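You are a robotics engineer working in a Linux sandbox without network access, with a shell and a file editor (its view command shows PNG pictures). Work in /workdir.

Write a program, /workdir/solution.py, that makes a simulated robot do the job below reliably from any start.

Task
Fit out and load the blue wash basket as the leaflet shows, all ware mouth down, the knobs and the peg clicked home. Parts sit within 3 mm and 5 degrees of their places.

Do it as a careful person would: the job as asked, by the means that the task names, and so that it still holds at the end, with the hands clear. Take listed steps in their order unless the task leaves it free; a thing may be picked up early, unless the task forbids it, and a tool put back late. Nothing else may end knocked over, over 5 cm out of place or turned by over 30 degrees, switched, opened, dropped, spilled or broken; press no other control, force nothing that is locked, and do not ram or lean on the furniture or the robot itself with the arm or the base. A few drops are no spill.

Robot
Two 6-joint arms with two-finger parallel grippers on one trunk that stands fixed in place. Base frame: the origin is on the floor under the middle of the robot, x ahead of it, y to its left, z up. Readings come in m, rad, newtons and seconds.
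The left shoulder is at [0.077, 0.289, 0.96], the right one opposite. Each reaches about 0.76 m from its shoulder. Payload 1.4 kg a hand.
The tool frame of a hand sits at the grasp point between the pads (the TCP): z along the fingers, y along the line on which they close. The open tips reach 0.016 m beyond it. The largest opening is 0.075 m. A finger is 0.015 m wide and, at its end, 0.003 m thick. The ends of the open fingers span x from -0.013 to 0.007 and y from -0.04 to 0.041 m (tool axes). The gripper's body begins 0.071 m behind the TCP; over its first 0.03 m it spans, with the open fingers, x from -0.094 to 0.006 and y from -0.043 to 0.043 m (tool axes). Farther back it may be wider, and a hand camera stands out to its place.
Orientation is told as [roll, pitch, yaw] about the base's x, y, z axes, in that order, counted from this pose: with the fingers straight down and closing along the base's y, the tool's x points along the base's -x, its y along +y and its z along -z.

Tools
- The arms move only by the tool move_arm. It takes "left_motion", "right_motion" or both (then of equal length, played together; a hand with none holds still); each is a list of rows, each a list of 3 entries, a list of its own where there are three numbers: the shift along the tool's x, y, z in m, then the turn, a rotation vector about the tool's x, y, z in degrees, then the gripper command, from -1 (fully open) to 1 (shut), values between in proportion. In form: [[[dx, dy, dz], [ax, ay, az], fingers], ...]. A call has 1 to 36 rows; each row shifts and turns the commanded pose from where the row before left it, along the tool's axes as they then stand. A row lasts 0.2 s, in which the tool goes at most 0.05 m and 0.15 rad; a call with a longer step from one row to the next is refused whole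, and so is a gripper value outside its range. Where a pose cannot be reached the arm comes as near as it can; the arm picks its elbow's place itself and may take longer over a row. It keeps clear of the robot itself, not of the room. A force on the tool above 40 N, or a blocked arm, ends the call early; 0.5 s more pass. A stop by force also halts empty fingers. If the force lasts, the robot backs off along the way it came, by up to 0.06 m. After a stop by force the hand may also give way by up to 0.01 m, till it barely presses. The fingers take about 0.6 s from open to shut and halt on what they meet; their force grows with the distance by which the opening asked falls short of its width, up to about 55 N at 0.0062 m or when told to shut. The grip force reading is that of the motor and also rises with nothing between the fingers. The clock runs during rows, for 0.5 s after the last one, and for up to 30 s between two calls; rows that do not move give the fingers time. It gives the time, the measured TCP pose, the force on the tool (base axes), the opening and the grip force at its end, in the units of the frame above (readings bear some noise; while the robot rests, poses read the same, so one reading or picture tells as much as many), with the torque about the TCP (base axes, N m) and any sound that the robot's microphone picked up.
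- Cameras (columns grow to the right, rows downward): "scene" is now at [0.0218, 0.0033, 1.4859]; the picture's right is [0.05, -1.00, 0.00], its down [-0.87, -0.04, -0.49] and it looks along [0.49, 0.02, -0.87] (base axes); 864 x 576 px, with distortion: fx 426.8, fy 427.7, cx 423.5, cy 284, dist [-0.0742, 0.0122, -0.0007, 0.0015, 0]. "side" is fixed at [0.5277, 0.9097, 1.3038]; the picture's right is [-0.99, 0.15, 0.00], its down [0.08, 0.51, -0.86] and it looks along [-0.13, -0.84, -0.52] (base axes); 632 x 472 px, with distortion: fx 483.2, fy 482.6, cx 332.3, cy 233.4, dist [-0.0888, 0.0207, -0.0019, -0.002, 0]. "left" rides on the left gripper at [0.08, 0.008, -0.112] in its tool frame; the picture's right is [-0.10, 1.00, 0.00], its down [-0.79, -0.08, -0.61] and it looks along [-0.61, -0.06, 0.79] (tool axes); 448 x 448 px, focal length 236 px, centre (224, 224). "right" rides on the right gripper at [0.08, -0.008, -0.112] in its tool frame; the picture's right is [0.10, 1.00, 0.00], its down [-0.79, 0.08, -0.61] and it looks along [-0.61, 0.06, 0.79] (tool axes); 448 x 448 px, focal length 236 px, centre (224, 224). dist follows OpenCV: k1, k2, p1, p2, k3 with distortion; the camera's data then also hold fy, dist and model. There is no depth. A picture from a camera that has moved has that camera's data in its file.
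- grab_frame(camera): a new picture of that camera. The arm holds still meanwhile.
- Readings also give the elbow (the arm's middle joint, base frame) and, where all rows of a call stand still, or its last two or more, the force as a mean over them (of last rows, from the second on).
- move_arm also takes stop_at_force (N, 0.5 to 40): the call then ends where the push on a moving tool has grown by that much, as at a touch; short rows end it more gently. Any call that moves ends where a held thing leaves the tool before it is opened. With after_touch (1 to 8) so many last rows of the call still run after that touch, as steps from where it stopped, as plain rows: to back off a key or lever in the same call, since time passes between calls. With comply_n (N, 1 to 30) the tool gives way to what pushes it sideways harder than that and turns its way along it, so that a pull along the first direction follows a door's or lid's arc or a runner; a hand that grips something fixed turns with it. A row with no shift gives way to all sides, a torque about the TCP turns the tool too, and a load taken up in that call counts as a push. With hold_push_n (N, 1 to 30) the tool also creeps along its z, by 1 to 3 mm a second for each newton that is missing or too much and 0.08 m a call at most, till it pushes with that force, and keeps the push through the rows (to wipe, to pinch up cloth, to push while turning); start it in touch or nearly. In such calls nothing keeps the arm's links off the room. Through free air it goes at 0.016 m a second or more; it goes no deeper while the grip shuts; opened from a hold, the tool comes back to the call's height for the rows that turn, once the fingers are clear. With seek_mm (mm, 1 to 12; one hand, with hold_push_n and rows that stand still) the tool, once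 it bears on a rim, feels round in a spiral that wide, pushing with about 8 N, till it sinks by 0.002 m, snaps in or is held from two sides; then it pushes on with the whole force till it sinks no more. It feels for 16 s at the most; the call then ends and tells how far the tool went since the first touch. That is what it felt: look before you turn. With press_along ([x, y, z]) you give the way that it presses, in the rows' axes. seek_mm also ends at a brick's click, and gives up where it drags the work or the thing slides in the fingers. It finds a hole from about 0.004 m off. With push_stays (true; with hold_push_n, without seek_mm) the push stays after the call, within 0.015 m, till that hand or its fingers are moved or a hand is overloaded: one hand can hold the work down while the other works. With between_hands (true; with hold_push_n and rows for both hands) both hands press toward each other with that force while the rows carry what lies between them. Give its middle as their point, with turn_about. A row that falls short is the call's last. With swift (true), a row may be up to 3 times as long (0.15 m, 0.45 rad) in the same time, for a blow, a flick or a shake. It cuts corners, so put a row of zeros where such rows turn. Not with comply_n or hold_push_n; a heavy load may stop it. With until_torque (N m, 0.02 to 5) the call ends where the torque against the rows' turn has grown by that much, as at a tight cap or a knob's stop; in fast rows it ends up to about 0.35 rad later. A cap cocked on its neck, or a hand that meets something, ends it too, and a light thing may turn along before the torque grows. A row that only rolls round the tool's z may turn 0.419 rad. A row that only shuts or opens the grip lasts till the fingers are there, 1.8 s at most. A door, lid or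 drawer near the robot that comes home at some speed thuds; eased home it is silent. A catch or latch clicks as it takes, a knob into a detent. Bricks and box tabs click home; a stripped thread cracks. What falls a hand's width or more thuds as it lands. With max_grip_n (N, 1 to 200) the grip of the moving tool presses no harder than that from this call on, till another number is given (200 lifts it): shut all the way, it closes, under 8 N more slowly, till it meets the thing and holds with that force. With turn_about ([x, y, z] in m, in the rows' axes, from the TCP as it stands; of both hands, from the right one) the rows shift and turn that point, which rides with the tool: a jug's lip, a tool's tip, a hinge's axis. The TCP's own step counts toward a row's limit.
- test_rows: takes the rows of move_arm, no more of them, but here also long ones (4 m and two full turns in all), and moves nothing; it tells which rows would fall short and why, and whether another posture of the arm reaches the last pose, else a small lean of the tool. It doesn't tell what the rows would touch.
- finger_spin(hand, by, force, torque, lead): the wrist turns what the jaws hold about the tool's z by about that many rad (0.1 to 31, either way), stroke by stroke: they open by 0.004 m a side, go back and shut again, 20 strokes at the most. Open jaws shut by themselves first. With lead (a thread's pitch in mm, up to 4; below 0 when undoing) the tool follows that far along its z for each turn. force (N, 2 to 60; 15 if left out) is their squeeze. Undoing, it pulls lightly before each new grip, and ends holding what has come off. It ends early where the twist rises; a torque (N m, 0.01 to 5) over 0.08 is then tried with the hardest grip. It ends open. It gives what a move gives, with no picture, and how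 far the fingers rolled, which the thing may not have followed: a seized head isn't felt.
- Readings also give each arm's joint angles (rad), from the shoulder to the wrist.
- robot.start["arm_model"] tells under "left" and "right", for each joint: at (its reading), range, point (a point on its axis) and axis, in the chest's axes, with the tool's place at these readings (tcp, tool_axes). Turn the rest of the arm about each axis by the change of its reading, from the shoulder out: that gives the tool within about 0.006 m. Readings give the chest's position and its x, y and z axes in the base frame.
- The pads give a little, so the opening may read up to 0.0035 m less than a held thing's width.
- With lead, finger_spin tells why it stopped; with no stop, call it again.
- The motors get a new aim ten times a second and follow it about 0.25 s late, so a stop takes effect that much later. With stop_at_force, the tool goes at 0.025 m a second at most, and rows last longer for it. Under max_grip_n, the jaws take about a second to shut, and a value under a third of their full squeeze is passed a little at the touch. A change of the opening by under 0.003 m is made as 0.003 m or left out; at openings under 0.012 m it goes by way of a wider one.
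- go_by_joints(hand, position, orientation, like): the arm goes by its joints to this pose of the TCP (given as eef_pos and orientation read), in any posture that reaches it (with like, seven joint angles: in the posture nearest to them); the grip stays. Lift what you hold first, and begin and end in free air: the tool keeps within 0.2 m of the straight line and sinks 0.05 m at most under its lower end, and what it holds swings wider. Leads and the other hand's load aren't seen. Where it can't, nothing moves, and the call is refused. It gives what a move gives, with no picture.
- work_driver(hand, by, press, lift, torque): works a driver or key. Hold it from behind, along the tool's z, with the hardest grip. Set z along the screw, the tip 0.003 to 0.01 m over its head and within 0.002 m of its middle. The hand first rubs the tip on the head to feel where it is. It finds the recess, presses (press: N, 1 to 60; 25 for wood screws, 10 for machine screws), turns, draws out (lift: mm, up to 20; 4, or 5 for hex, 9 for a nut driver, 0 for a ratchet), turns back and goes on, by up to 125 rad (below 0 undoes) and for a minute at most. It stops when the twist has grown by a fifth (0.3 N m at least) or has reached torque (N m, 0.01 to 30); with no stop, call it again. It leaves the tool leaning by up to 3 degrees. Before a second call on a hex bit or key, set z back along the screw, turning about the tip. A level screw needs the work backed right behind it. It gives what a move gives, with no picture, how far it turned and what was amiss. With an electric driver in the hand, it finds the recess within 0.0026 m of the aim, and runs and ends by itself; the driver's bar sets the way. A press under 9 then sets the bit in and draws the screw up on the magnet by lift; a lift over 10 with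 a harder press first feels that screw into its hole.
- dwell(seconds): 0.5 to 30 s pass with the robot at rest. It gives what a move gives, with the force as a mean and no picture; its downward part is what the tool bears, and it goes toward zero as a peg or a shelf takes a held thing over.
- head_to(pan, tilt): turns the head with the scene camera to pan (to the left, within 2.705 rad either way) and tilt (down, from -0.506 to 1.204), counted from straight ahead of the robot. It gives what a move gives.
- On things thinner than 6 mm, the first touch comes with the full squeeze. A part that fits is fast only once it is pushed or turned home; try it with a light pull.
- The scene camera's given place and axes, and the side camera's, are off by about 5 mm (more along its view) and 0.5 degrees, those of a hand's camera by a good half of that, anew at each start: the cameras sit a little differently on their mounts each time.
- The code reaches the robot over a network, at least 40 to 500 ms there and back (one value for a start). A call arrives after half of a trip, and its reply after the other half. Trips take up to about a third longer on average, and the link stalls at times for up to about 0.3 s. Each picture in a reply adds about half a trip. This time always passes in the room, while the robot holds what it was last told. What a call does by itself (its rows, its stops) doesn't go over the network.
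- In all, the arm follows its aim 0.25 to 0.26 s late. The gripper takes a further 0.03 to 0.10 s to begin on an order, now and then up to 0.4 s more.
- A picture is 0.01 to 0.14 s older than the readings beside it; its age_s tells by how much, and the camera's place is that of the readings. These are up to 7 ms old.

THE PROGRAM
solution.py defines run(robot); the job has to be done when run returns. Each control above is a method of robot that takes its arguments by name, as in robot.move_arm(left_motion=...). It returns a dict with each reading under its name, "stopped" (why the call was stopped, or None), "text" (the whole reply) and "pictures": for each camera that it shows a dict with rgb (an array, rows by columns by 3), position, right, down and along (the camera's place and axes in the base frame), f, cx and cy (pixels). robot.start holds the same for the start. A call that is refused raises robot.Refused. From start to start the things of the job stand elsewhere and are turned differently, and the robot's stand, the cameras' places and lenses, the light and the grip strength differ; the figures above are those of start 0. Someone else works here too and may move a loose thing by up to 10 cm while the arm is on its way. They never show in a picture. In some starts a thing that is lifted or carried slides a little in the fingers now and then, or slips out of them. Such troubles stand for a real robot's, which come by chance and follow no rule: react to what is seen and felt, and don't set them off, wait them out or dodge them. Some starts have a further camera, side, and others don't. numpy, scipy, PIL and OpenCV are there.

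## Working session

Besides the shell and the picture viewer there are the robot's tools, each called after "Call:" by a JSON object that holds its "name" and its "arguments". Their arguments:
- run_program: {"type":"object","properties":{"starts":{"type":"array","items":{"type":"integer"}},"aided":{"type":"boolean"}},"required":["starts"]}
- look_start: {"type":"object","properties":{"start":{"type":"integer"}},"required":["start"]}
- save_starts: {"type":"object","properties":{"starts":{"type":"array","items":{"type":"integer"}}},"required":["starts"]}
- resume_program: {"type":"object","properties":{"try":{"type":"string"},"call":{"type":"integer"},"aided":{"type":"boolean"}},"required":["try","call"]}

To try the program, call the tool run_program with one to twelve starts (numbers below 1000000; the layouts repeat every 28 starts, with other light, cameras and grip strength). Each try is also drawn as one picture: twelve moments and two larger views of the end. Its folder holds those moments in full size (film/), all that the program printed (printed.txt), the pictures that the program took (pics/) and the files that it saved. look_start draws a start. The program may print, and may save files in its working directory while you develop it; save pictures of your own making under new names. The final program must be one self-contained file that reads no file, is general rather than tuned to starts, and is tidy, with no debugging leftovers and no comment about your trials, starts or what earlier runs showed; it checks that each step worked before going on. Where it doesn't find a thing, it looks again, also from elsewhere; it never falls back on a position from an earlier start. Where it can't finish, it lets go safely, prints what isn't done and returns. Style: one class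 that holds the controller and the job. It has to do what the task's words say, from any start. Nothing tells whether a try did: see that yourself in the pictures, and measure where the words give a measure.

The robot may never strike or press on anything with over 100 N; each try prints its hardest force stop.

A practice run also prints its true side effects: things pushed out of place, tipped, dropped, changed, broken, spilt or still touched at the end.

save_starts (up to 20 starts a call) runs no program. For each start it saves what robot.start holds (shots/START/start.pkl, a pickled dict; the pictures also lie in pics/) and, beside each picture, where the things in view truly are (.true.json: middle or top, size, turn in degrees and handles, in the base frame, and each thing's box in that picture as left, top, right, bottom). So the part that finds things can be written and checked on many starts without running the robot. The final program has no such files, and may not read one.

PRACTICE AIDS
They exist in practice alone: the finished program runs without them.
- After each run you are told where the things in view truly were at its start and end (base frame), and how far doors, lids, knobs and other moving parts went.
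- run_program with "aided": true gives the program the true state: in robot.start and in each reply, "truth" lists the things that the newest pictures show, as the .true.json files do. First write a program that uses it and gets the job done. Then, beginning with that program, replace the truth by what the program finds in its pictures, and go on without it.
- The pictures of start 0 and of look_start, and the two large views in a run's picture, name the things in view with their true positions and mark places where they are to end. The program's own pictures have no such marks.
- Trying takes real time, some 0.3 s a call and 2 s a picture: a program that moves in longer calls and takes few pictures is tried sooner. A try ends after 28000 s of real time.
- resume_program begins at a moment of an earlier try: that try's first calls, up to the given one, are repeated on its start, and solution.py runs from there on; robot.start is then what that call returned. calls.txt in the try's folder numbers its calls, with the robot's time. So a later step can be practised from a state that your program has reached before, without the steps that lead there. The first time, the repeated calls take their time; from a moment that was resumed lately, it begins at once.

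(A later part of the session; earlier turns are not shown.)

```bash
cd /workdir; cat src/f_control.py src/g_plan.py
```

```text
# ---------------------------------------------------------------- controller and job

FRICTION = rad([0.15, 0.85, 0.5, 0.4, 0.33, 0.35])
BACKLASH = rad([0.15, 0.04, 0.04, 0.03, 0.04, 0.1])
STIFFNESS = np.array([80, 80, 80, 11, 10, 10])
ARM_SPREAD = np.r_[rad([0.6, 0.6, 1.0, 3.0, 1.8, 2.2]), 0.012, 0.006, 0.004]
LOOK_NOISE, NO_DOUBT = doubt(0.0007, rad(0.15)), np.zeros((6, 6))
HOVER, ARM_GAP, BLOCKED = 0.05, 0.055, 100
POKES = np.vstack([np.zeros((2, 2)), 0.002 * circle(6)[:, :2], 0.004 * circle(10)[:, :2]])
PARKED = {hand: pose([0.22, 0.39 * s, 1.1], tool_axes(rad(30 * s), rad(30))) for hand, s in SIDE.items()}


class BasketLoader:
    """Drives both arms, keeps track of every part, and does the leaflet's steps in their order."""

    def __init__(self, robot):
        self.robot, self.reply = robot, robot.start
        self.arms = {}
        for hand in SIDE:
            read = self.read_pose(hand)
            self.arms[hand] = Record(
                command=read, q=inverse(hand, read), lag=np.array([-FRICTION, FRICTION]), play=np.zeros(6),
                synced=False, grip=-1.0, mount=CAMERA_IN_TOOL[hand], mounts=[], local=np.eye(4), looks=0, watching=None)
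        # The filter's state: each arm's joint offsets and shift, then the basket's x, y and turn.
        self.state = np.zeros(21)
        self.covariance = np.diag(np.r_[ARM_SPREAD, ARM_SPREAD, 0.002, 0.002, 0.006] ** 2)
        self.parts, self.trays, self.fixtures, self.bounds, self.mirages = [], [], [], [STAND], []
        self.numbers, self.clicks, self.arranged = count(), 0, None

    # ------------------------------------------------------------ where things are

    def read_pose(self, hand):
        turn = Rotation.from_euler("xyz", self.reply[hand + "_orientation"]).as_matrix()
        return pose(self.reply[hand + "_eef_pos"], turn @ FINGERS_DOWN)

    def errors(self, hand, state=None):
        own = (self.state if state is None else state)[0 if hand == "left" else 9:]
        return own[:6], own[6:9]

    def modelled_pose(self, hand, q, state=None):
        offsets, shift = self.errors(hand, state)
        return shifted(forward(hand, q - self.arms[hand].play + offsets), shift)

    def tool(self, hand):
        arm = self.arms[hand]
        return self.modelled_pose(hand, arm.q) @ arm.local

    def joints(self, hand, T):
        """The joint angles, as they would read, that put the tool truly at T; None when out of reach."""
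        offsets, shift = self.errors(hand)
        q = inverse(hand, shifted(T @ inv(self.arms[hand].local), -shift))
        return None if q is None else q - offsets

    def opening(self, hand):
        return self.reply[hand + "_grip_width"]

    def basket(self, state=None):
        x, y, turn = (self.state if state is None else state)[18:]
        return pose([x, y, TABLE], rz(turn))

    def frame(self, name):
        """A part's pose is kept in the frame of what carries it: the table, the basket or a hand."""
        return np.eye(4) if name == "table" else self.basket() if name == "basket" else self.tool(name)

    def pose_of(self, part):
        return self.frame(part.frame) @ part.T

    def over_basket(self, point):
        return np.abs(apply(inv(self.basket()), point)[:2]).max() < POST + 0.006

    def set_pose(self, part, T, frame=None):
        part.frame = frame or ("basket" if self.over_basket(T[:3, 3]) else "table")
        part.T = inv(self.frame(part.frame)) @ T

    def held(self, hand):
        return next((part for part in self.parts if part.frame == hand), None)

    def things(self, *but):
        return [(part.kind.form, self.pose_of(part)) for part in self.parts if part not in but]

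    def standing(self, *but):
        """All that stands on the table or the trays."""
        return self.fixtures + [(BASKET, self.basket())] + self.things(*but)

    def obstacles(self, *but):
        return [TABLE_TOP] + self.bounds + self.trays + self.standing(*but)

    def support(self, point):
        """The height of the table, a tray or the basket's floor under the point."""
        probe = np.array([[*point[:2], TABLE + 0.004]])
        return TABLE + TRAY_TOP * (not self.trays or distance(probe, self.trays + [(BASKET, self.basket())])[0] < 0)

    # ------------------------------------------------------------ moving

    def take_joints(self, hand, q):
        arm = self.arms[hand]
        if q is not None:
            arm.play, arm.q = np.clip(arm.play + q - arm.q, -BACKLASH, BACKLASH), q

    def take_reply(self, reply):
        heard = reply["text"].lower().partition("heard")[2]
        self.reply, self.clicks = reply, self.clicks + ("snap" in heard or "click" in heard)
        for hand in SIDE:
            self.take_joints(hand, inverse(hand, self.read_pose(hand)))

    def sync(self, hand):
        """Gives the arm an absolute aim where it stands, so that its commanded pose is known."""
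        arm, place = self.arms[hand], self.read_pose(hand)
        with suppress(self.robot.Refused):
            self.take_reply(self.robot.go_by_joints(
                hand=hand, position=self.reply[hand + "_eef_pos"], orientation=self.reply[hand + "_orientation"],
                like=self.reply[hand + "_joint angles"]))
            arm.command, arm.synced = place, True

    def send(self, hand, commands, **options):
        """Plays a list of commanded poses, one or more rows each. Tells whether all were played."""
        arm, rows, last = self.arms[hand], [], self.arms[hand].command
        for T in commands:
            step = to_vector(inv(last) @ T)
            n = int(max(np.linalg.norm(step[:3]) / 0.048, np.linalg.norm(step[3:]) / 0.145)) + 1
            for i in range(n):
                shift = to_pose(step * i / n)[:3, :3].T @ step[:3] / n
                rows.append([shift.tolist(), np.degrees(step[3:] / n).tolist(), float(arm.grip)])
            last = T
        for i in range(0, len(rows), 36):
            self.take_reply(self.robot.move_arm(**{hand + "_motion": rows[i:i + 36]}, **options))
            if self.reply["stopped"] or "out of reach" in self.reply["text"]:
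                arm.command, arm.synced = self.read_pose(hand), False
                self.arms[OTHER[hand]].synced &= not self.reply["stopped"]
                return False
        arm.command = last
        return True

    def make_way(self, hand):
        """Parks the other hand if it has just kept this one from moving. Tells whether it did."""
        crowded = "the other arm" in self.reply["text"] and not self.held(OTHER[hand])
        if crowded:
            self.park(OTHER[hand])
        return crowded

    def drive(self, hand, path, rest=1, free=True):
        """Follows a path of joint angles, leading each joint by its friction, which it learns in free air."""
        arm = self.arms[hand]
        start, before = arm.q, arm.q - arm.play
        aim = inverse(hand, arm.command)
        aim, way, commands = start.copy() if aim is None else aim, np.zeros(6), []
        for q in path:
            moves = np.abs(q - before) > rad(0.04)
            way[moves] = np.sign(q - before)[moves]
            before = np.where(moves, q, before)
            aim = np.where(way == 0, aim, q + way * BACKLASH + np.where(way > 0, arm.lag[1], arm.lag[0]))
            commands.append(forward(hand, np.clip(aim, JOINT_LOW, JOINT_HIGH)))
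        played = self.send(hand, commands + commands[-1:] * rest)
        if played and free and arm.synced and np.linalg.norm(self.reply[hand + "_wrist_force"]) < 4:
            for j in np.flatnonzero(way):
                side, gain = int(way[j] > 0), 0.35 if abs(arm.q[j] - start[j]) < rad(6) else 0.15
                change = gain * np.clip(aim[j] - arm.q[j] - arm.lag[side, j], -FRICTION[j], FRICTION[j])
                arm.lag[side, j] += change
                arm.lag[1 - side, j] += 0.4 * change
            arm.lag = np.clip(arm.lag, [-2 * FRICTION, -0.2 * FRICTION], [0.2 * FRICTION, 2 * FRICTION])
        return played

    def glide(self, hand, T, speed=0.012, **options):
        """Moves the tool straight to T, by speed metres a row, easing in at the end."""
        now = self.tool(hand)
        step = to_vector(inv(now) @ T)
        n = int(max(np.linalg.norm(step[:3]) / speed, np.linalg.norm(step[3:]) / (6 * speed)) + 0.8)
        shares = [*np.arange(1, n) / n, 1 - 0.3 / n, 1] if n else [1]
        path = [self.joints(hand, now @ to_pose(step * share)) for share in shares]
        if any(q is None for q in path) or np.minimum(path[-1] - JOINT_LOW, JOINT_HIGH - path[-1]).min() < 0:
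            return False
        return self.drive(hand, path, **options) or self.make_way(hand) and self.drive(hand, path[-2:], **options)

    def settle(self, hand, T, points, within):
        """Glides to T, and again till these points of the tool lie that near to where they belong."""
        for _ in range(4):
            if not self.glide(hand, T):
                return False
            off = np.linalg.norm((apply(self.tool(hand), points) - apply(T, points))[:, :2], axis=1).max()
            if off < within:
                break
        return off < within + 0.004

    def push(self, hand, T, point, forces):
        """Keeps the tool at T and bears straight down on a point of it, with each of the forces for a row."""
        q = self.joints(hand, T)
        if q is None:
            return False
        heights = np.array([apply(forward(hand, q + 1e-4 * e), point)[2] for e in np.eye(7, 6)])
        lever = (heights[6] - heights[:6]) / 1e-4
        return self.drive(hand, [q + force * lever / STIFFNESS for force in forces], free=False)

    def route(self, hand, T):
        """The joint path to T that goes up as far as the things on the way need, across, and down."""
        arm, part = self.arms[hand], self.held(hand)
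        ends, goal, routes = (self.tool(hand), T), self.joints(hand, T), []
        for level in np.arange(min(end[2, 3] for end in ends), 1.14, 0.02):
            vias = [self.raised(hand, end, level - end[2, 3]) if level > end[2, 3] else end for end in ends]
            vias = [None if via is None else self.joints(hand, via) for via in vias]
            if goal is None or any(q is None for q in vias):
                continue
            across = [self.modelled_pose(hand, q) for q in [vias[0]] + joint_path(*vias)]
            spheres = self.spheres(hand, across, self.opening(hand), part)
            room, apart = gaps(spheres, self.obstacles(part)).min(), sphere_gaps(spheres, self.other_arm(hand)).min()
            routes.append(Record(room=min(room, 0.018), apart=apart, path=(
                joint_path(arm.q, vias[0], 0.07) + joint_path(*vias) + joint_path(vias[1], goal, 0.06))))
            if room >= 0.018:
                break
        return max(routes, key=lambda route: route.room, default=None)

    def travel(self, hand, T):
        """Goes to T through free air, after the other hand has made way if it has to and can."""
        arm, parking = self.arms[hand], T is PARKED[hand]
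        arm.local, arm.watching = np.eye(4), None
        for _ in range(2):
            if not arm.synced:
                self.sync(hand)
            route = self.route(hand, T)
            if route is None:
                return False
            if route.apart < ARM_GAP and not parking:
                if self.held(OTHER[hand]):
                    return False
                self.park(OTHER[hand])
            if self.drive(hand, route.path):
                return True
            if parking or not self.make_way(hand):
                break
        return False

    def park(self, hand):
        for _ in range(2):
            if np.linalg.norm(self.tool(hand)[:3, 3] - PARKED[hand][:3, 3]) > 0.05:
                self.travel(hand, PARKED[hand])

    def set_fingers(self, hand, opening, **options):
        arm = self.arms[hand]
        grip, arm.grip = arm.grip, np.clip(1 - 2 * opening / FULL_OPENING, -1, 1)
        if options or grip != arm.grip:
            self.send(hand, [arm.command], **options)

    # ------------------------------------------------------------ planning

    def posture_cost(self, hand, T):
        """How awkward the arm's posture is with the tool at T; infinite when it cannot be had."""
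        q = self.joints(hand, T)
        if q is None:
            return np.inf
        margins = np.minimum(q - JOINT_LOW, JOINT_HIGH - q)
        if margins.min() < 0.06 or q[2] < 0.44:
            return np.inf
        return (3 * max(0, 1 - margins.min() / 0.3) ** 2 + 3 * max(0, (0.9 - q[2]) / 0.4) ** 2
                + 0.25 * q[5] ** 2 + 0.6 * (q[4] - np.pi / 2) ** 2)

    def raised(self, hand, T, height, slant=0.8):
        """T lifted by that height and drawn toward the shoulder as far as the reach needs, or None."""
        inward = unit(np.array([0.06 - T[0, 3], 0.3 * SIDE[hand] - T[1, 3], 0]))
        for pull in np.arange(0, slant * height + 1e-6, 0.003):
            lifted = shifted(T, height * UP + pull * inward)
            if self.posture_cost(hand, lifted) < np.inf:
                return lifted
        return None

    def spheres(self, hand, poses, opening, part=None):
        """For each tool pose, spheres that stand for the hand, the wrist and the part that the hand holds."""
        own, (offsets, shift), spheres = hand_spheres(hand, opening), self.errors(hand), []
        if part:
            own = np.vstack([own, np.c_[apply(part.T, part.kind.surface), np.zeros(len(part.kind.surface))]])
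        for T in poses:
            q = self.joints(hand, T)
            arm = np.zeros((4, 4)) if q is None else arm_spheres(hand, q + offsets) + [*shift, 0]
            spheres.append(np.vstack([np.c_[apply(T, own[:, :3]), own[:, 3]], arm]))
        return np.array(spheres)

    def other_arm(self, hand):
        other = OTHER[hand]
        return self.spheres(other, [self.tool(other)], self.opening(other))[0]

    def holds(self, hand, part, T, grasps, slant):
        """For each grasp, the cost of the best way to hold the part at T with it, and that way's spin.

        The hand comes from above, with at most that slant. A way in which it would touch something costs over BLOCKED.
        """
        kind, solids, best = part.kind, self.bounds + self.standing(part), []
        loose = [(other.kind.form, other.T) for other in self.parts if other.frame == "table" and other is not part]
        parked = self.spheres(OTHER[hand], [PARKED[OTHER[hand]]], FULL_OPENING)[0, FINGER_SPHERES:]
        for G, width in grasps:
            ways = []
            tools = T @ kind.spins @ G
            usable = (tools[:, 2, 2] < -0.4) & (np.abs(tools[:, 2, 1]) < 0.17 + abs(T[2, 2]) * np.hypot(*T[:2, 2]))
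            for spin, tool in zip(kind.spins[usable], tools[usable]):
                lean = np.arccos(min(1, -tool[2, 2]))
                cost = self.posture_cost(hand, tool) + (lean / rad(27 + 23 * slant)) ** 2 + 3 * tool[2, 1] ** 2
                top = self.raised(hand, tool, HOVER, slant) if cost < np.inf else None
                if top is not None:
                    ways.append((cost + 0.3 * self.posture_cost(hand, top) + 6 * max(0, tool[2, 0] - 0.15), spin, tool, top))
            best.append((np.inf, None))
            if ways:
                poses = [X for _, _, tool, top in ways for X in (tool, shifted(tool, (top - tool)[:3, 3] / 2))]
                spheres = self.spheres(hand, poses, width + kind.leeway)
                room, spare, above = (gaps(spheres, group).reshape(-1, 2).min(1)
                                      for group in (solids, loose, [TABLE_TOP] + self.trays))
                apart = sphere_gaps(spheres[1::2, FINGER_SPHERES:] + [0, 0, 0.04, 0], parked) - ARM_GAP
                body = gaps(spheres[::2, FINGER_SPHERES:], [TABLE_TOP, (kind.form, T)] + self.trays + solids)
                room = np.min([room, spare - 0.003, body - 0.003, apart], axis=0)
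                costs = ([way[0] for way in ways] + 5 * np.maximum(0, 1 - room / 0.012) ** 2
                         + 4 * np.maximum(0, 0.5 - above / 0.004) + BLOCKED * ((room < 0) | (above < -0.006)))
                best[-1] = (costs.min(), ways[costs.argmin()][1])
        return best

    def stroke(self, hand, held):
        """The cost and the tool's poses of the best sweep against the holder that swings a peg, held so, into line."""
        tilt, choices = grip_tilt(inv(held)), []
        way, middle = np.sign(tilt - BEST_TILT), self.fixtures[0][1][:3, 3] + (HOLDER_TOP - 0.007) * UP
        for lean in range(-35, 51, 10):
            slope = way * (tilt - lean)
            if 5 < slope <= 60:
                arc = [(-0.0135 - PEG.below * np.sin(a), 0, PEG.below * np.cos(a)) for a in rad(np.linspace(slope, 0, 5))]
                sweep = np.array([pose(head, tool_axes(np.pi * (way > 0), rad(lean))) @ pose(-held[:3, 3])
                                  for head in [np.add(arc[0], [-0.008, 0, 0])] + arc])
                for path in (pose(middle, rz(heading)) @ sweep for heading in rad(np.arange(0, 360, 30))):
                    choices.append((self.posture_cost(hand, path[0]) + abs(lean - BEST_TILT) / 10 + (slope / 45) ** 4, path))
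        solids = self.obstacles(*self.of_kind(PEG))
        for cost, path in sorted(choices, key=lambda choice: choice[0]):
            poses = [shifted(path[0], 0.03 * UP), path[0], path[-1], path[-1] @ pose([0.02 * way, 0, 0])]
            if (cost + sum(self.posture_cost(hand, T) for T in poses) < np.inf
                    and gaps(self.spheres(hand, poses[:3], 0.02), solids).min() > 0.005):
                return cost, path
        return np.inf, None

    def endings(self, part, place):
        """For each hand and grasp, the cost of seating the part with it, as holds gives it."""
        ways = []
        for hand in SIDE:
            direct = self.holds(hand, part, self.basket() @ place, part.kind.grasps, 0.05)
            for way, (G, _) in zip(direct, part.kind.grasps):
                if part.kind in PUSH_FITS and not PUSH_TILTS[0] < grip_tilt(G) < PUSH_TILTS[1]:
                    strokes = (self.stroke(hand, pose(turn=ry(slip)) @ inv(G))[0] for slip in (-0.08, 0.08))
                    way = (max(strokes) + 2 if part.kind is PEG else np.inf, None)
                ways.append(way)
        return ways

    def stages(self, part):
        """Free places where the part can be set down, to be taken up again in another way."""
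        kind, now = part.kind, self.pose_of(part)
        if not kind.round:
            return []
        solids, places = self.obstacles(part), []
        if kind in WARE and now[2, 2] > 0.8:
            cells = [self.basket() @ pose([x, y, FLOOR + kind.below]) for x in (-CELL, 0, CELL) for y in (-CELL, 0, CELL)]
            places = [T for T in cells if distance(T[None, :3, 3], self.things(part))[0] > 0.027]
        lying = kind is PEG or now[2, 2] < -0.8
        turns = [rz(a) @ ry(np.pi / 2) for a in rad(np.arange(0, 360, 30))] if lying else [np.eye(3)]
        size, spots = np.linalg.norm(kind.corners[:, :None if lying else 2], axis=1).max(), []
        for x in np.arange(-0.205, 0.1, 0.02):
            for y in np.arange(-0.09, 0.5, 0.02):
                middle = apply(self.trays[0][1], [x, y, 0])
                middle[2] = self.support(middle)
                ring = middle + circle(12) * (size + 0.008)
                room = distance(np.vstack([ring + 0.011 * UP, ring + 0.03 * UP, ring - 0.004 * UP]), solids).reshape(3, -1)
                if (room[:2].min() > 0.0105 and room[2].max() < 0 and np.linalg.norm((middle - now[:3, 3])[:2]) > 0.02
                        and not self.over_basket(middle)):
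                    spots.append(middle)
        spots.sort(key=lambda p: np.hypot(p[0] - 0.36, p[1]))
        for spot in spread_out(spots, 0.05)[:12 if lying else 6]:
            places += [pose(spot + resting_height(kind, turn) * UP, turn) for turn in turns]
        return places

    def plan(self, parts, place):
        """The cheapest next move that brings one of the parts to the place, at once or by way of a stage."""
        def table(part, T, slant=0.05):
            return [way for hand in SIDE for way in self.holds(hand, part, T, kind.grasps, slant)]

        def leg(begin, end):
            costs = [a[0] + b[0] for a, b in zip(begin, end)]
            return min(costs), int(np.argmin(costs))

        kind, moves = parts[0].kind, []
        for part in parts:
            begin = [(cost + 3 * part.tried.count(way), spin) for way, (cost, spin)
                     in enumerate(table(part, self.pose_of(part), 0.05 if part.frame == "basket" else 0.35))]
            end = self.endings(part, place)
            moves.append((*leg(begin, end), part, begin, end, None))
        if min(move[0] for move in moves) > (25 if kind is PEG else 7):
            _, _, part, begin, end, _ = min(moves, key=lambda move: min(way[0] for way in move[3]))
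            for T in self.stages(part) if part.stagings < 3 else []:
                middle = table(part, T)
                cost, way = leg(begin, middle)
                moves.append((cost + leg(middle, end)[0] + 2, way, part, begin, end, T))
        cost, way, part, begin, _, stage = min(moves, key=lambda move: move[0])
        if cost > BLOCKED:
            return None
        G, width = kind.grasps[way % len(kind.grasps)]
        return Record(part=part, hand=list(SIDE)[way // len(kind.grasps)], grip=begin[way][1] @ G, width=width, way=way,
                      target=Record(frame="basket", T=place, place=place) if stage is None else self.stage_at(stage),
                      spin=np.eye(4), cost=cost)

    def stage_at(self, T):
        stage = Record(place=None)
        self.set_pose(stage, T)
        return stage
```

```bash
cd /workdir; cat src/h_look.py
```

```text
    # ------------------------------------------------------------ looking

    def look(self, hand):
        """A picture from a hand, placed by the calibrated arm, with the fingers masked out."""
        arm = self.arms[hand]
        view = make_view(self.robot.grab_frame(camera=hand)["pictures"][hand])
        self.take_joints(hand, inverse(hand, view.T @ inv(CAMERA_IN_TOOL[hand])))
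        view.valid[300:] = 0
        view.T, fingers = arm.mount, finger_hulls(self.opening(hand))
        if len(arm.mounts) < 7 and self.opening(hand) > 0.07:
            fit = fit_edges(view, contrast(view, "dark"), lambda T: outline(view, fingers, T, 3),
                            np.eye(4), doubt(0.006, 1e-5), [24, 16, 10, 5, 3, 2], strong=8)
            if fit.score > 0.5:
                arm.mounts.append(arm.mount[:3, 3] - fit.T[:3, 3])
                view.T = arm.mount = pose(np.median(arm.mounts, axis=0), arm.mount[:3, :3])
        view = without(view, fingers, np.eye(4), 2)
        view.T, view.hand, other = self.tool(hand) @ arm.mount, hand, OTHER[hand]
        view = without(view, finger_hulls(self.opening(other)), self.tool(other), 2)
        return without_spheres(view, self.other_arm(hand)[FINGER_SPHERES:])

    def watch(self, hand, part):
        """A picture of a part at the basket from aside, by the hand that is idle; None if the basket is not made out."""
        arm, point = self.arms[hand], self.pose_of(part)[:3, 3]
        if arm.watching is not None and np.linalg.norm(point - arm.watching) < 0.05:
            view = self.look(hand)
        else:
            self.set_fingers(hand, FULL_OPENING)
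            view = self.look_at(hand, 0.6 * point + 0.4 * self.basket()[:3, 3], 0.26 if part.kind.round else 0.31,
                                0, 22, part, aside=True)
            arm.watching = point
        fit = self.match_basket(view)
        if fit is None:
            arm.watching = None
            return None
        if np.linalg.norm((fit.T - self.basket())[:3, 3]) > 0.012 and self.sight_basket(view):
            fit.T = self.basket()
        view.T = self.basket() @ inv(fit.T) @ view.T
        return view

    def look_at(self, hand, point, away, yaw=0.0, tilt=0.0, part=None, aside=False):
        """Brings a hand's camera to a clear view of the point, as near to the wished one as it can, and looks.

        A view from aside leaves the other hand where it is, and crosses that hand's line of sight.
        """
        azimuth, choices, other = np.arctan2(point[1] - 0.3 * SIDE[hand], point[0] - 0.06), [], OTHER[hand]
        screens = self.standing(part) + [(hand_shape(self.opening(other)), self.tool(other))]
        sight = unit(point - (self.tool(other) @ self.arms[other].mount)[:3, 3])
        for more_yaw, lean, farther in product((0, 20, -20, 45, -45, 70, -70, 95, -95), (-10, 0, 10, 20, 30, 38),
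                                               (1, 1.2, 1.5, 2)):
            turn = tool_axes(azimuth + rad(yaw + more_yaw), rad(lean))
            eye = point - turn @ [-0.39, 0, 0.92] * away * farther
            T = pose(eye - turn @ self.arms[hand].mount[:3, 3], turn)
            cost = 0.4 * self.posture_cost(hand, T) + abs(more_yaw) / 30 + abs(lean - tilt) / 15 + 4 * (farther - 1)
            if part and cost < np.inf:
                cost += 8 * hidden(eye, apply(self.pose_of(part), part.kind.surface) + 0.003 * UP, screens).mean()
            choices.append((cost + aside * 4 * (sight @ unit(point - eye)) ** 2, T))

        def clear(T):
            spheres = self.spheres(hand, [T], self.opening(hand), self.held(hand))
            return (gaps(spheres, self.obstacles(self.held(hand)))[0] > (0.02 if self.arms[hand].looks > 1 else 0.04)
                    and (not aside or sphere_gaps(spheres, self.other_arm(hand))[0] > ARM_GAP + 0.02))

        for T in islice((T for cost, T in sorted(choices, key=lambda choice: choice[0]) if cost < np.inf and clear(T)), 6):
            if self.travel(hand, T) or self.reply["stopped"]:
                break
        return self.look(hand)

    def match_basket(self, view):
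        """The basket's fit in a hand's view, or None."""
        B, solids = self.basket(), self.things()
        fit = fit_basket(view, B, doubt(0.004, 0.012), solids)
        if self.arms[view.hand].looks < 2 or fit.score < 0.45 or fit.rim < 0.35:
            other = fit_basket(view, B, doubt(0.02, 0.08), solids, coarse=True)
            fit = other if other.score + other.rim > fit.score + fit.rim + 0.05 else fit
        view.doubt = np.linalg.inv(fit.information + np.linalg.inv(doubt(0.004, 0.012)))
        return fit if fit.score + fit.rim > 0.55 and fit.rim > 0.2 and fit.count > 30 else None

    def sight_basket(self, view):
        """Fits the basket in a hand's view and updates the arm's calibration and the basket's place by it."""
        hand, B, fit = view.hand, self.basket(), self.match_basket(view)
        arm = self.arms[hand]
        if fit is None:
            return False
        if arm.looks > 3:
            jump = to_vector(inv(B) @ fit.T)[[0, 1, 5]]
            self.covariance[18:, 18:] += np.diag(np.square([0.0002, 0.0002, 0.001]) + 0.3 * jump[[1, 0, 2]] ** 2 + 0.3 * jump**2)
        seen = inv(self.tool(hand)) @ fit.T

        def misfit(state):
            return to_vector(inv(self.modelled_pose(hand, arm.q, state)) @ self.basket(state) @ inv(seen))

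        noise = moved_doubt(np.linalg.inv(fit.information + np.eye(6)), seen) + LOOK_NOISE
        state = self.state
        for _ in range(3):
            error = misfit(state)
            H = np.array([misfit(state + 1e-5 * e) - error for e in np.eye(21)]).T / 1e-5
            gain = self.covariance @ H.T @ np.linalg.inv(H @ self.covariance @ H.T + noise)
            state = self.state - gain @ (error + H @ (self.state - state))
        self.state, self.covariance = state, self.covariance - gain @ H @ self.covariance
        arm.local = to_pose(LOOK_NOISE @ np.linalg.solve(noise, misfit(state)))
        arm.looks += 1
        view.T = self.tool(hand) @ arm.mount
        return True

    def sight_part(self, view, part, more_doubt, arm_doubt=NO_DOUBT):
        """Fits a part near where it is thought to be, and corrects its pose, and that of an arm that holds it, by that."""
        T, noise = self.pose_of(part), arm_doubt
        if part.frame not in ("table", view.hand):
            noise = noise + moved_doubt(view.doubt, inv(T) @ self.basket()) + doubt(0.0004, 0.002)
        if part.frame in SIDE:
            loose = doubt([0.005, 0.0005, 0.005], [0.01, 0.12, 0.01], part.T)
        elif part.frame == "basket" and part.kind not in WARE:
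            loose = doubt([0.002, 0.004, 0.006], [0.05, 0.08, 0.05])
        else:
            loose = doubt([0.012, 0.012, 0], [0, 0, 0.12], T)
        fit = track_part(view, part.kind, T, part.covariance + more_doubt + noise, loose, self.standing(part))
        if fit.score < 0.35:
            return False
        pull, own = np.linalg.solve(fit.prior, to_vector(inv(T) @ fit.T)), fit.prior - noise
        step = own @ pull
        part.T = part.T @ to_pose(step)
        part.covariance = own - own @ np.linalg.solve(fit.prior + np.linalg.inv(fit.information + np.eye(6)), own)
        if part.frame in SIDE:
            part.covariance += doubt(0.4 * np.linalg.norm(step[:3]), 0.3 * np.linalg.norm(step[3:]))
            self.arms[part.frame].local = self.arms[part.frame].local @ part.T @ to_pose(arm_doubt @ pull) @ inv(part.T)
        return True

    def refit_held(self, view, part, angles, tool):
        """Finds how a part has swung in the fingers, from where it would hang straight down with the tool at that pose."""
        straight = -grip_tilt(inv(part.T)) + grip_tilt(tool)
        fits = []
        for angle in angles:
            T = self.tool(part.frame) @ pose(part.T[:3, 3], ry(rad(straight) - np.sign(straight) * angle) @ part.T[:3, :3])
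            fits.append(fit_part(view, part.kind, T, doubt([0.003, 0.0005, 0.003], [0.02, 0.1, 0.02], inv(self.tool(part.frame)) @ T), 11, self.standing(part)))
        best = max(fits, key=lambda fit: fit.score * fit.count)
        _say('   R', straight, [(round(grip_tilt(inv(f.T) @ self.tool(part.frame))), float(round(f.score, 2)), int(f.count)) for f in fits])
        part.T, part.covariance = inv(self.tool(part.frame)) @ best.T, best.covariance + doubt(0.0005, 0.02)
        _say('  swung', grip_tilt(inv(part.T)), part.T[:3, 3] * 1e3)

    def scene_views(self):
        """Views of the table from the head, with both hands out of the way."""
        for hand in SIDE:
            self.park(hand)
        for pan, tilt in ((0.1, 1.0), (-0.3, 0.95), (0.45, 0.95)):
            self.robot.head_to(pan=pan, tilt=tilt)
            yield make_view(self.robot.grab_frame(camera="scene")["pictures"]["scene"])

    def hand_views(self):
        """Views of the table from the hands, for what the head cannot see."""
        for hand, x, y in (("right", -0.15, 0), ("right", 0.03, -0.05), ("right", -0.08, 0.22), ("left", -0.08, 0.28),
                           ("left", -0.1, 0.55), ("left", 0.05, 0.55)):
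            yield self.look_at(hand, apply(self.trays[0][1], [x, y, 0]), 0.3)

    def on_table(self, points):
        if not self.trays:
            return (np.abs(points[..., 0] - self.basket()[0, 3]) < 0.27) & (np.abs(points[..., 1] - 0.08) < 0.6)
        x, y = (points - self.trays[0][1][:3, 3])[..., :2].T
        return (x > -0.265) & (x < np.where(y > 0.45, 0.2, 0.125)) & (y > -0.27) & (y < 0.85)

    def collect(self, view, kind, allowed, fallen=False):
        """Adds the parts of that kind that are missed and show in the view. Tells whether all are known now."""
        def unseen(points):
            return allowed(points) & (distance(points, [(KNOB.form, T) for T in self.mirages]) > 0.01)

        while len(self.of_kind(kind)) < len(kind.places):
            fits = find_part(view, kind, self.support, unseen, self.standing(), fallen)
            if not fits or fits[0].rank < (0.33 if kind is KNOB else 0.15):
                return False
            T = fits[0].T
            part = Record(number=next(self.numbers), kind=kind, place=None, stagings=0, tried=[], clicked=False,
                          examined=not fallen and kind is not KNOB)
            self.set_pose(part, self.at_rest(part, T) if part.examined else T)
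            part.covariance = doubt([0.005, 0.005, 0.001], [0.003, 0.003, 0.03], T)
            self.parts.append(part)
        return True

    def at_rest(self, part, T):
        """The pose T made level, and set on the surface under it."""
        return pose([*T[:2, 3], self.support(T[:3, 3]) + resting_height(part.kind, np.eye(3))], rz(yaw_of(T)))

    def of_kind(self, kind):
        return [part for part in self.parts if part.kind is kind]

    def survey(self):
        """Finds the basket, the parts and the trays that these stand on."""
        def by_the_ware(points):
            return np.linalg.norm(points[:, :2] - np.mean([T[:2, 3] for T in ware], axis=0), axis=1) < 0.145

        B = None
        for view in self.scene_views():
            B = find_basket(view) if B is None else B
            if B is None:
                continue
            self.state[18:] = [*B[:2, 3], yaw_of(B)]
            found = [self.collect(view, kind, self.on_table) for kind in (TASTING_CUP, MILK_POT, *DIVIDERS, GRID)]
            ware = [self.pose_of(part) for part in self.parts if part.kind in WARE]
            if len(ware) >= 4:
                found.append(self.collect(view, SAUCE_POT, by_the_ware))
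                self.place_trays()
                found += [self.collect(view, KNOB, self.on_table), self.collect(view, PEG, self.on_table, True)]
                if all(found):
                    break
        return len(self.trays) == 2

    def place_trays(self):
        """The ware stands in three rows of three on its tray, and the dividers side by side in their rack."""
        ware = np.array([self.pose_of(part)[:3, 3] for part in self.parts if part.kind in WARE])
        steps = (ware[:, None] - ware).reshape(-1, 3)
        steps = steps[np.abs(np.linalg.norm(steps, axis=1) - WARE_PITCH) < 0.012]
        turn = rz(np.median(wrap(np.arctan2(steps[:, 1], steps[:, 0]), np.pi / 2)) if len(steps) else 0)
        middle = turn @ np.median(ware @ turn, axis=0)
        self.trays = [(WARE_TRAY, pose([*middle[:2], TABLE], turn))]
        self.bounds = [STAND, (BACKDROP, pose([*middle[:2], TABLE]))]
        plates = [self.pose_of(part) for part in self.parts if part.kind in DIVIDERS]
        if plates:
            turn = rz(np.median([wrap(yaw_of(T) + np.pi / 2, np.pi) for T in plates]))
            self.trays.append((RACK_TRAY, pose([*np.mean([T[:2, 3] for T in plates], axis=0), TABLE], turn)))
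        self.fixtures = [(PEG_HOLDER, self.trays[0][1] @ pose(HOLDER_PLACE))] + [(RAILS, T) for _, T in self.trays[1:]]

    def locate_holder(self):
        top = shifted(self.fixtures[0][1], HOLDER_TOP * UP)
        clearness, middle = find_ring(self.look_at("right", top[:3, 3], 0.17), top, 0.014)
        _say(' holder', clearness, (middle - top[:3, 3]) * 1e3)
        if clearness > 20:
            self.fixtures[0] = (PEG_HOLDER, pose(middle - HOLDER_TOP * UP))

    def search(self, kind):
        """Looks for the missed parts of that kind, from the head and then from the hands."""
        return any(self.collect(view, kind, self.on_table, fallen=True)
                   for view in chain(self.scene_views(), self.hand_views()))

    def find_basket_again(self, hand):
        """Looks for the basket after it was not where it was thought to be."""
        for view in self.scene_views():
            B = find_basket(view, self.basket())
            if B is not None:
                self.move_basket_estimate(B)
                if self.sight_basket(self.look_at(OTHER[hand] if self.held(hand) else hand, B[:3, 3], 0.27)):
                    return True
        return False

    def move_basket_estimate(self, B):
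        self.state[18:] = [*B[:2, 3], yaw_of(B)]
        self.covariance[18:, 18:] += np.diag(np.square([0.01, 0.01, 0.05]))

    def calibrate(self, hand):
        """Learns how an arm's readings are off, from views of the basket in different postures."""
        self.set_fingers(hand, FULL_OPENING)
        for yaw, tilt in ((0, 15), (60, 0), (-60, 10), (0, -5), (0, 32), (30, 10), (-30, 20)):
            view = self.look_at(hand, self.basket()[:3, 3] + 0.02 * UP, 0.27, yaw, tilt)
            if not self.sight_basket(view):
                self.find_basket_again(hand)
            if self.arms[hand].looks >= 5:
                return True
        return self.arms[hand].looks >= 3

    def examine(self, part):
        """Looks at a part from two sides to settle where and how it lies. Forgets it if it is not there."""
        kind, point = part.kind, self.pose_of(part)[:3, 3]
        hand = "left" if point[1] > 0.03 else "right"
        self.set_fingers(hand, FULL_OPENING)
        away = 0.14 + 2 * np.abs(kind.corners).max() ** 1.2
        views = [self.look_at(hand, point, away, yaw, 0, part) for yaw in (-40, 40)]
        solids, best = self.standing(part), (0.9, None)
        for first, second in (views, views[::-1]):
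            fits = find_part(first, kind, self.support, lambda points: np.linalg.norm(points - point, axis=1) < 0.06,
                             solids, fallen=True)
            for fit in fits + [fit_part(first, kind, self.pose_of(part), doubt(0.004, 0.1), 11, solids)]:
                other = fit_part(second, kind, fit.T, fit.covariance + 3 * LOOK_NOISE, 11, solids)
                fit = fit_part(first, kind, other.T, other.covariance + 3 * LOOK_NOISE, 5, solids)
                score = (fit.score * colour_share(first, kind, fit) + other.score * colour_share(second, kind, other)
                         + 0.04 * (other.T[2, 2] > 0.85 and kind is not PEG))
                best = (score, other) if score > best[0] else best
        if best[1] is None:
            self.parts.remove(part)
            self.mirages += [pose(point)] * (not part.tried)
            return False
        T, part.covariance, part.examined = best[1].T, best[1].covariance, True
        if T[2, 2] > 0.98 and abs(self.at_rest(part, T)[2, 3] - T[2, 3]) < 0.005:
            T = self.at_rest(part, T)
            part.covariance = doubt([0.002, 0.002, 0.0005], [0.008, 0.008, 0.02])
        self.set_pose(part, T)
        return True
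```

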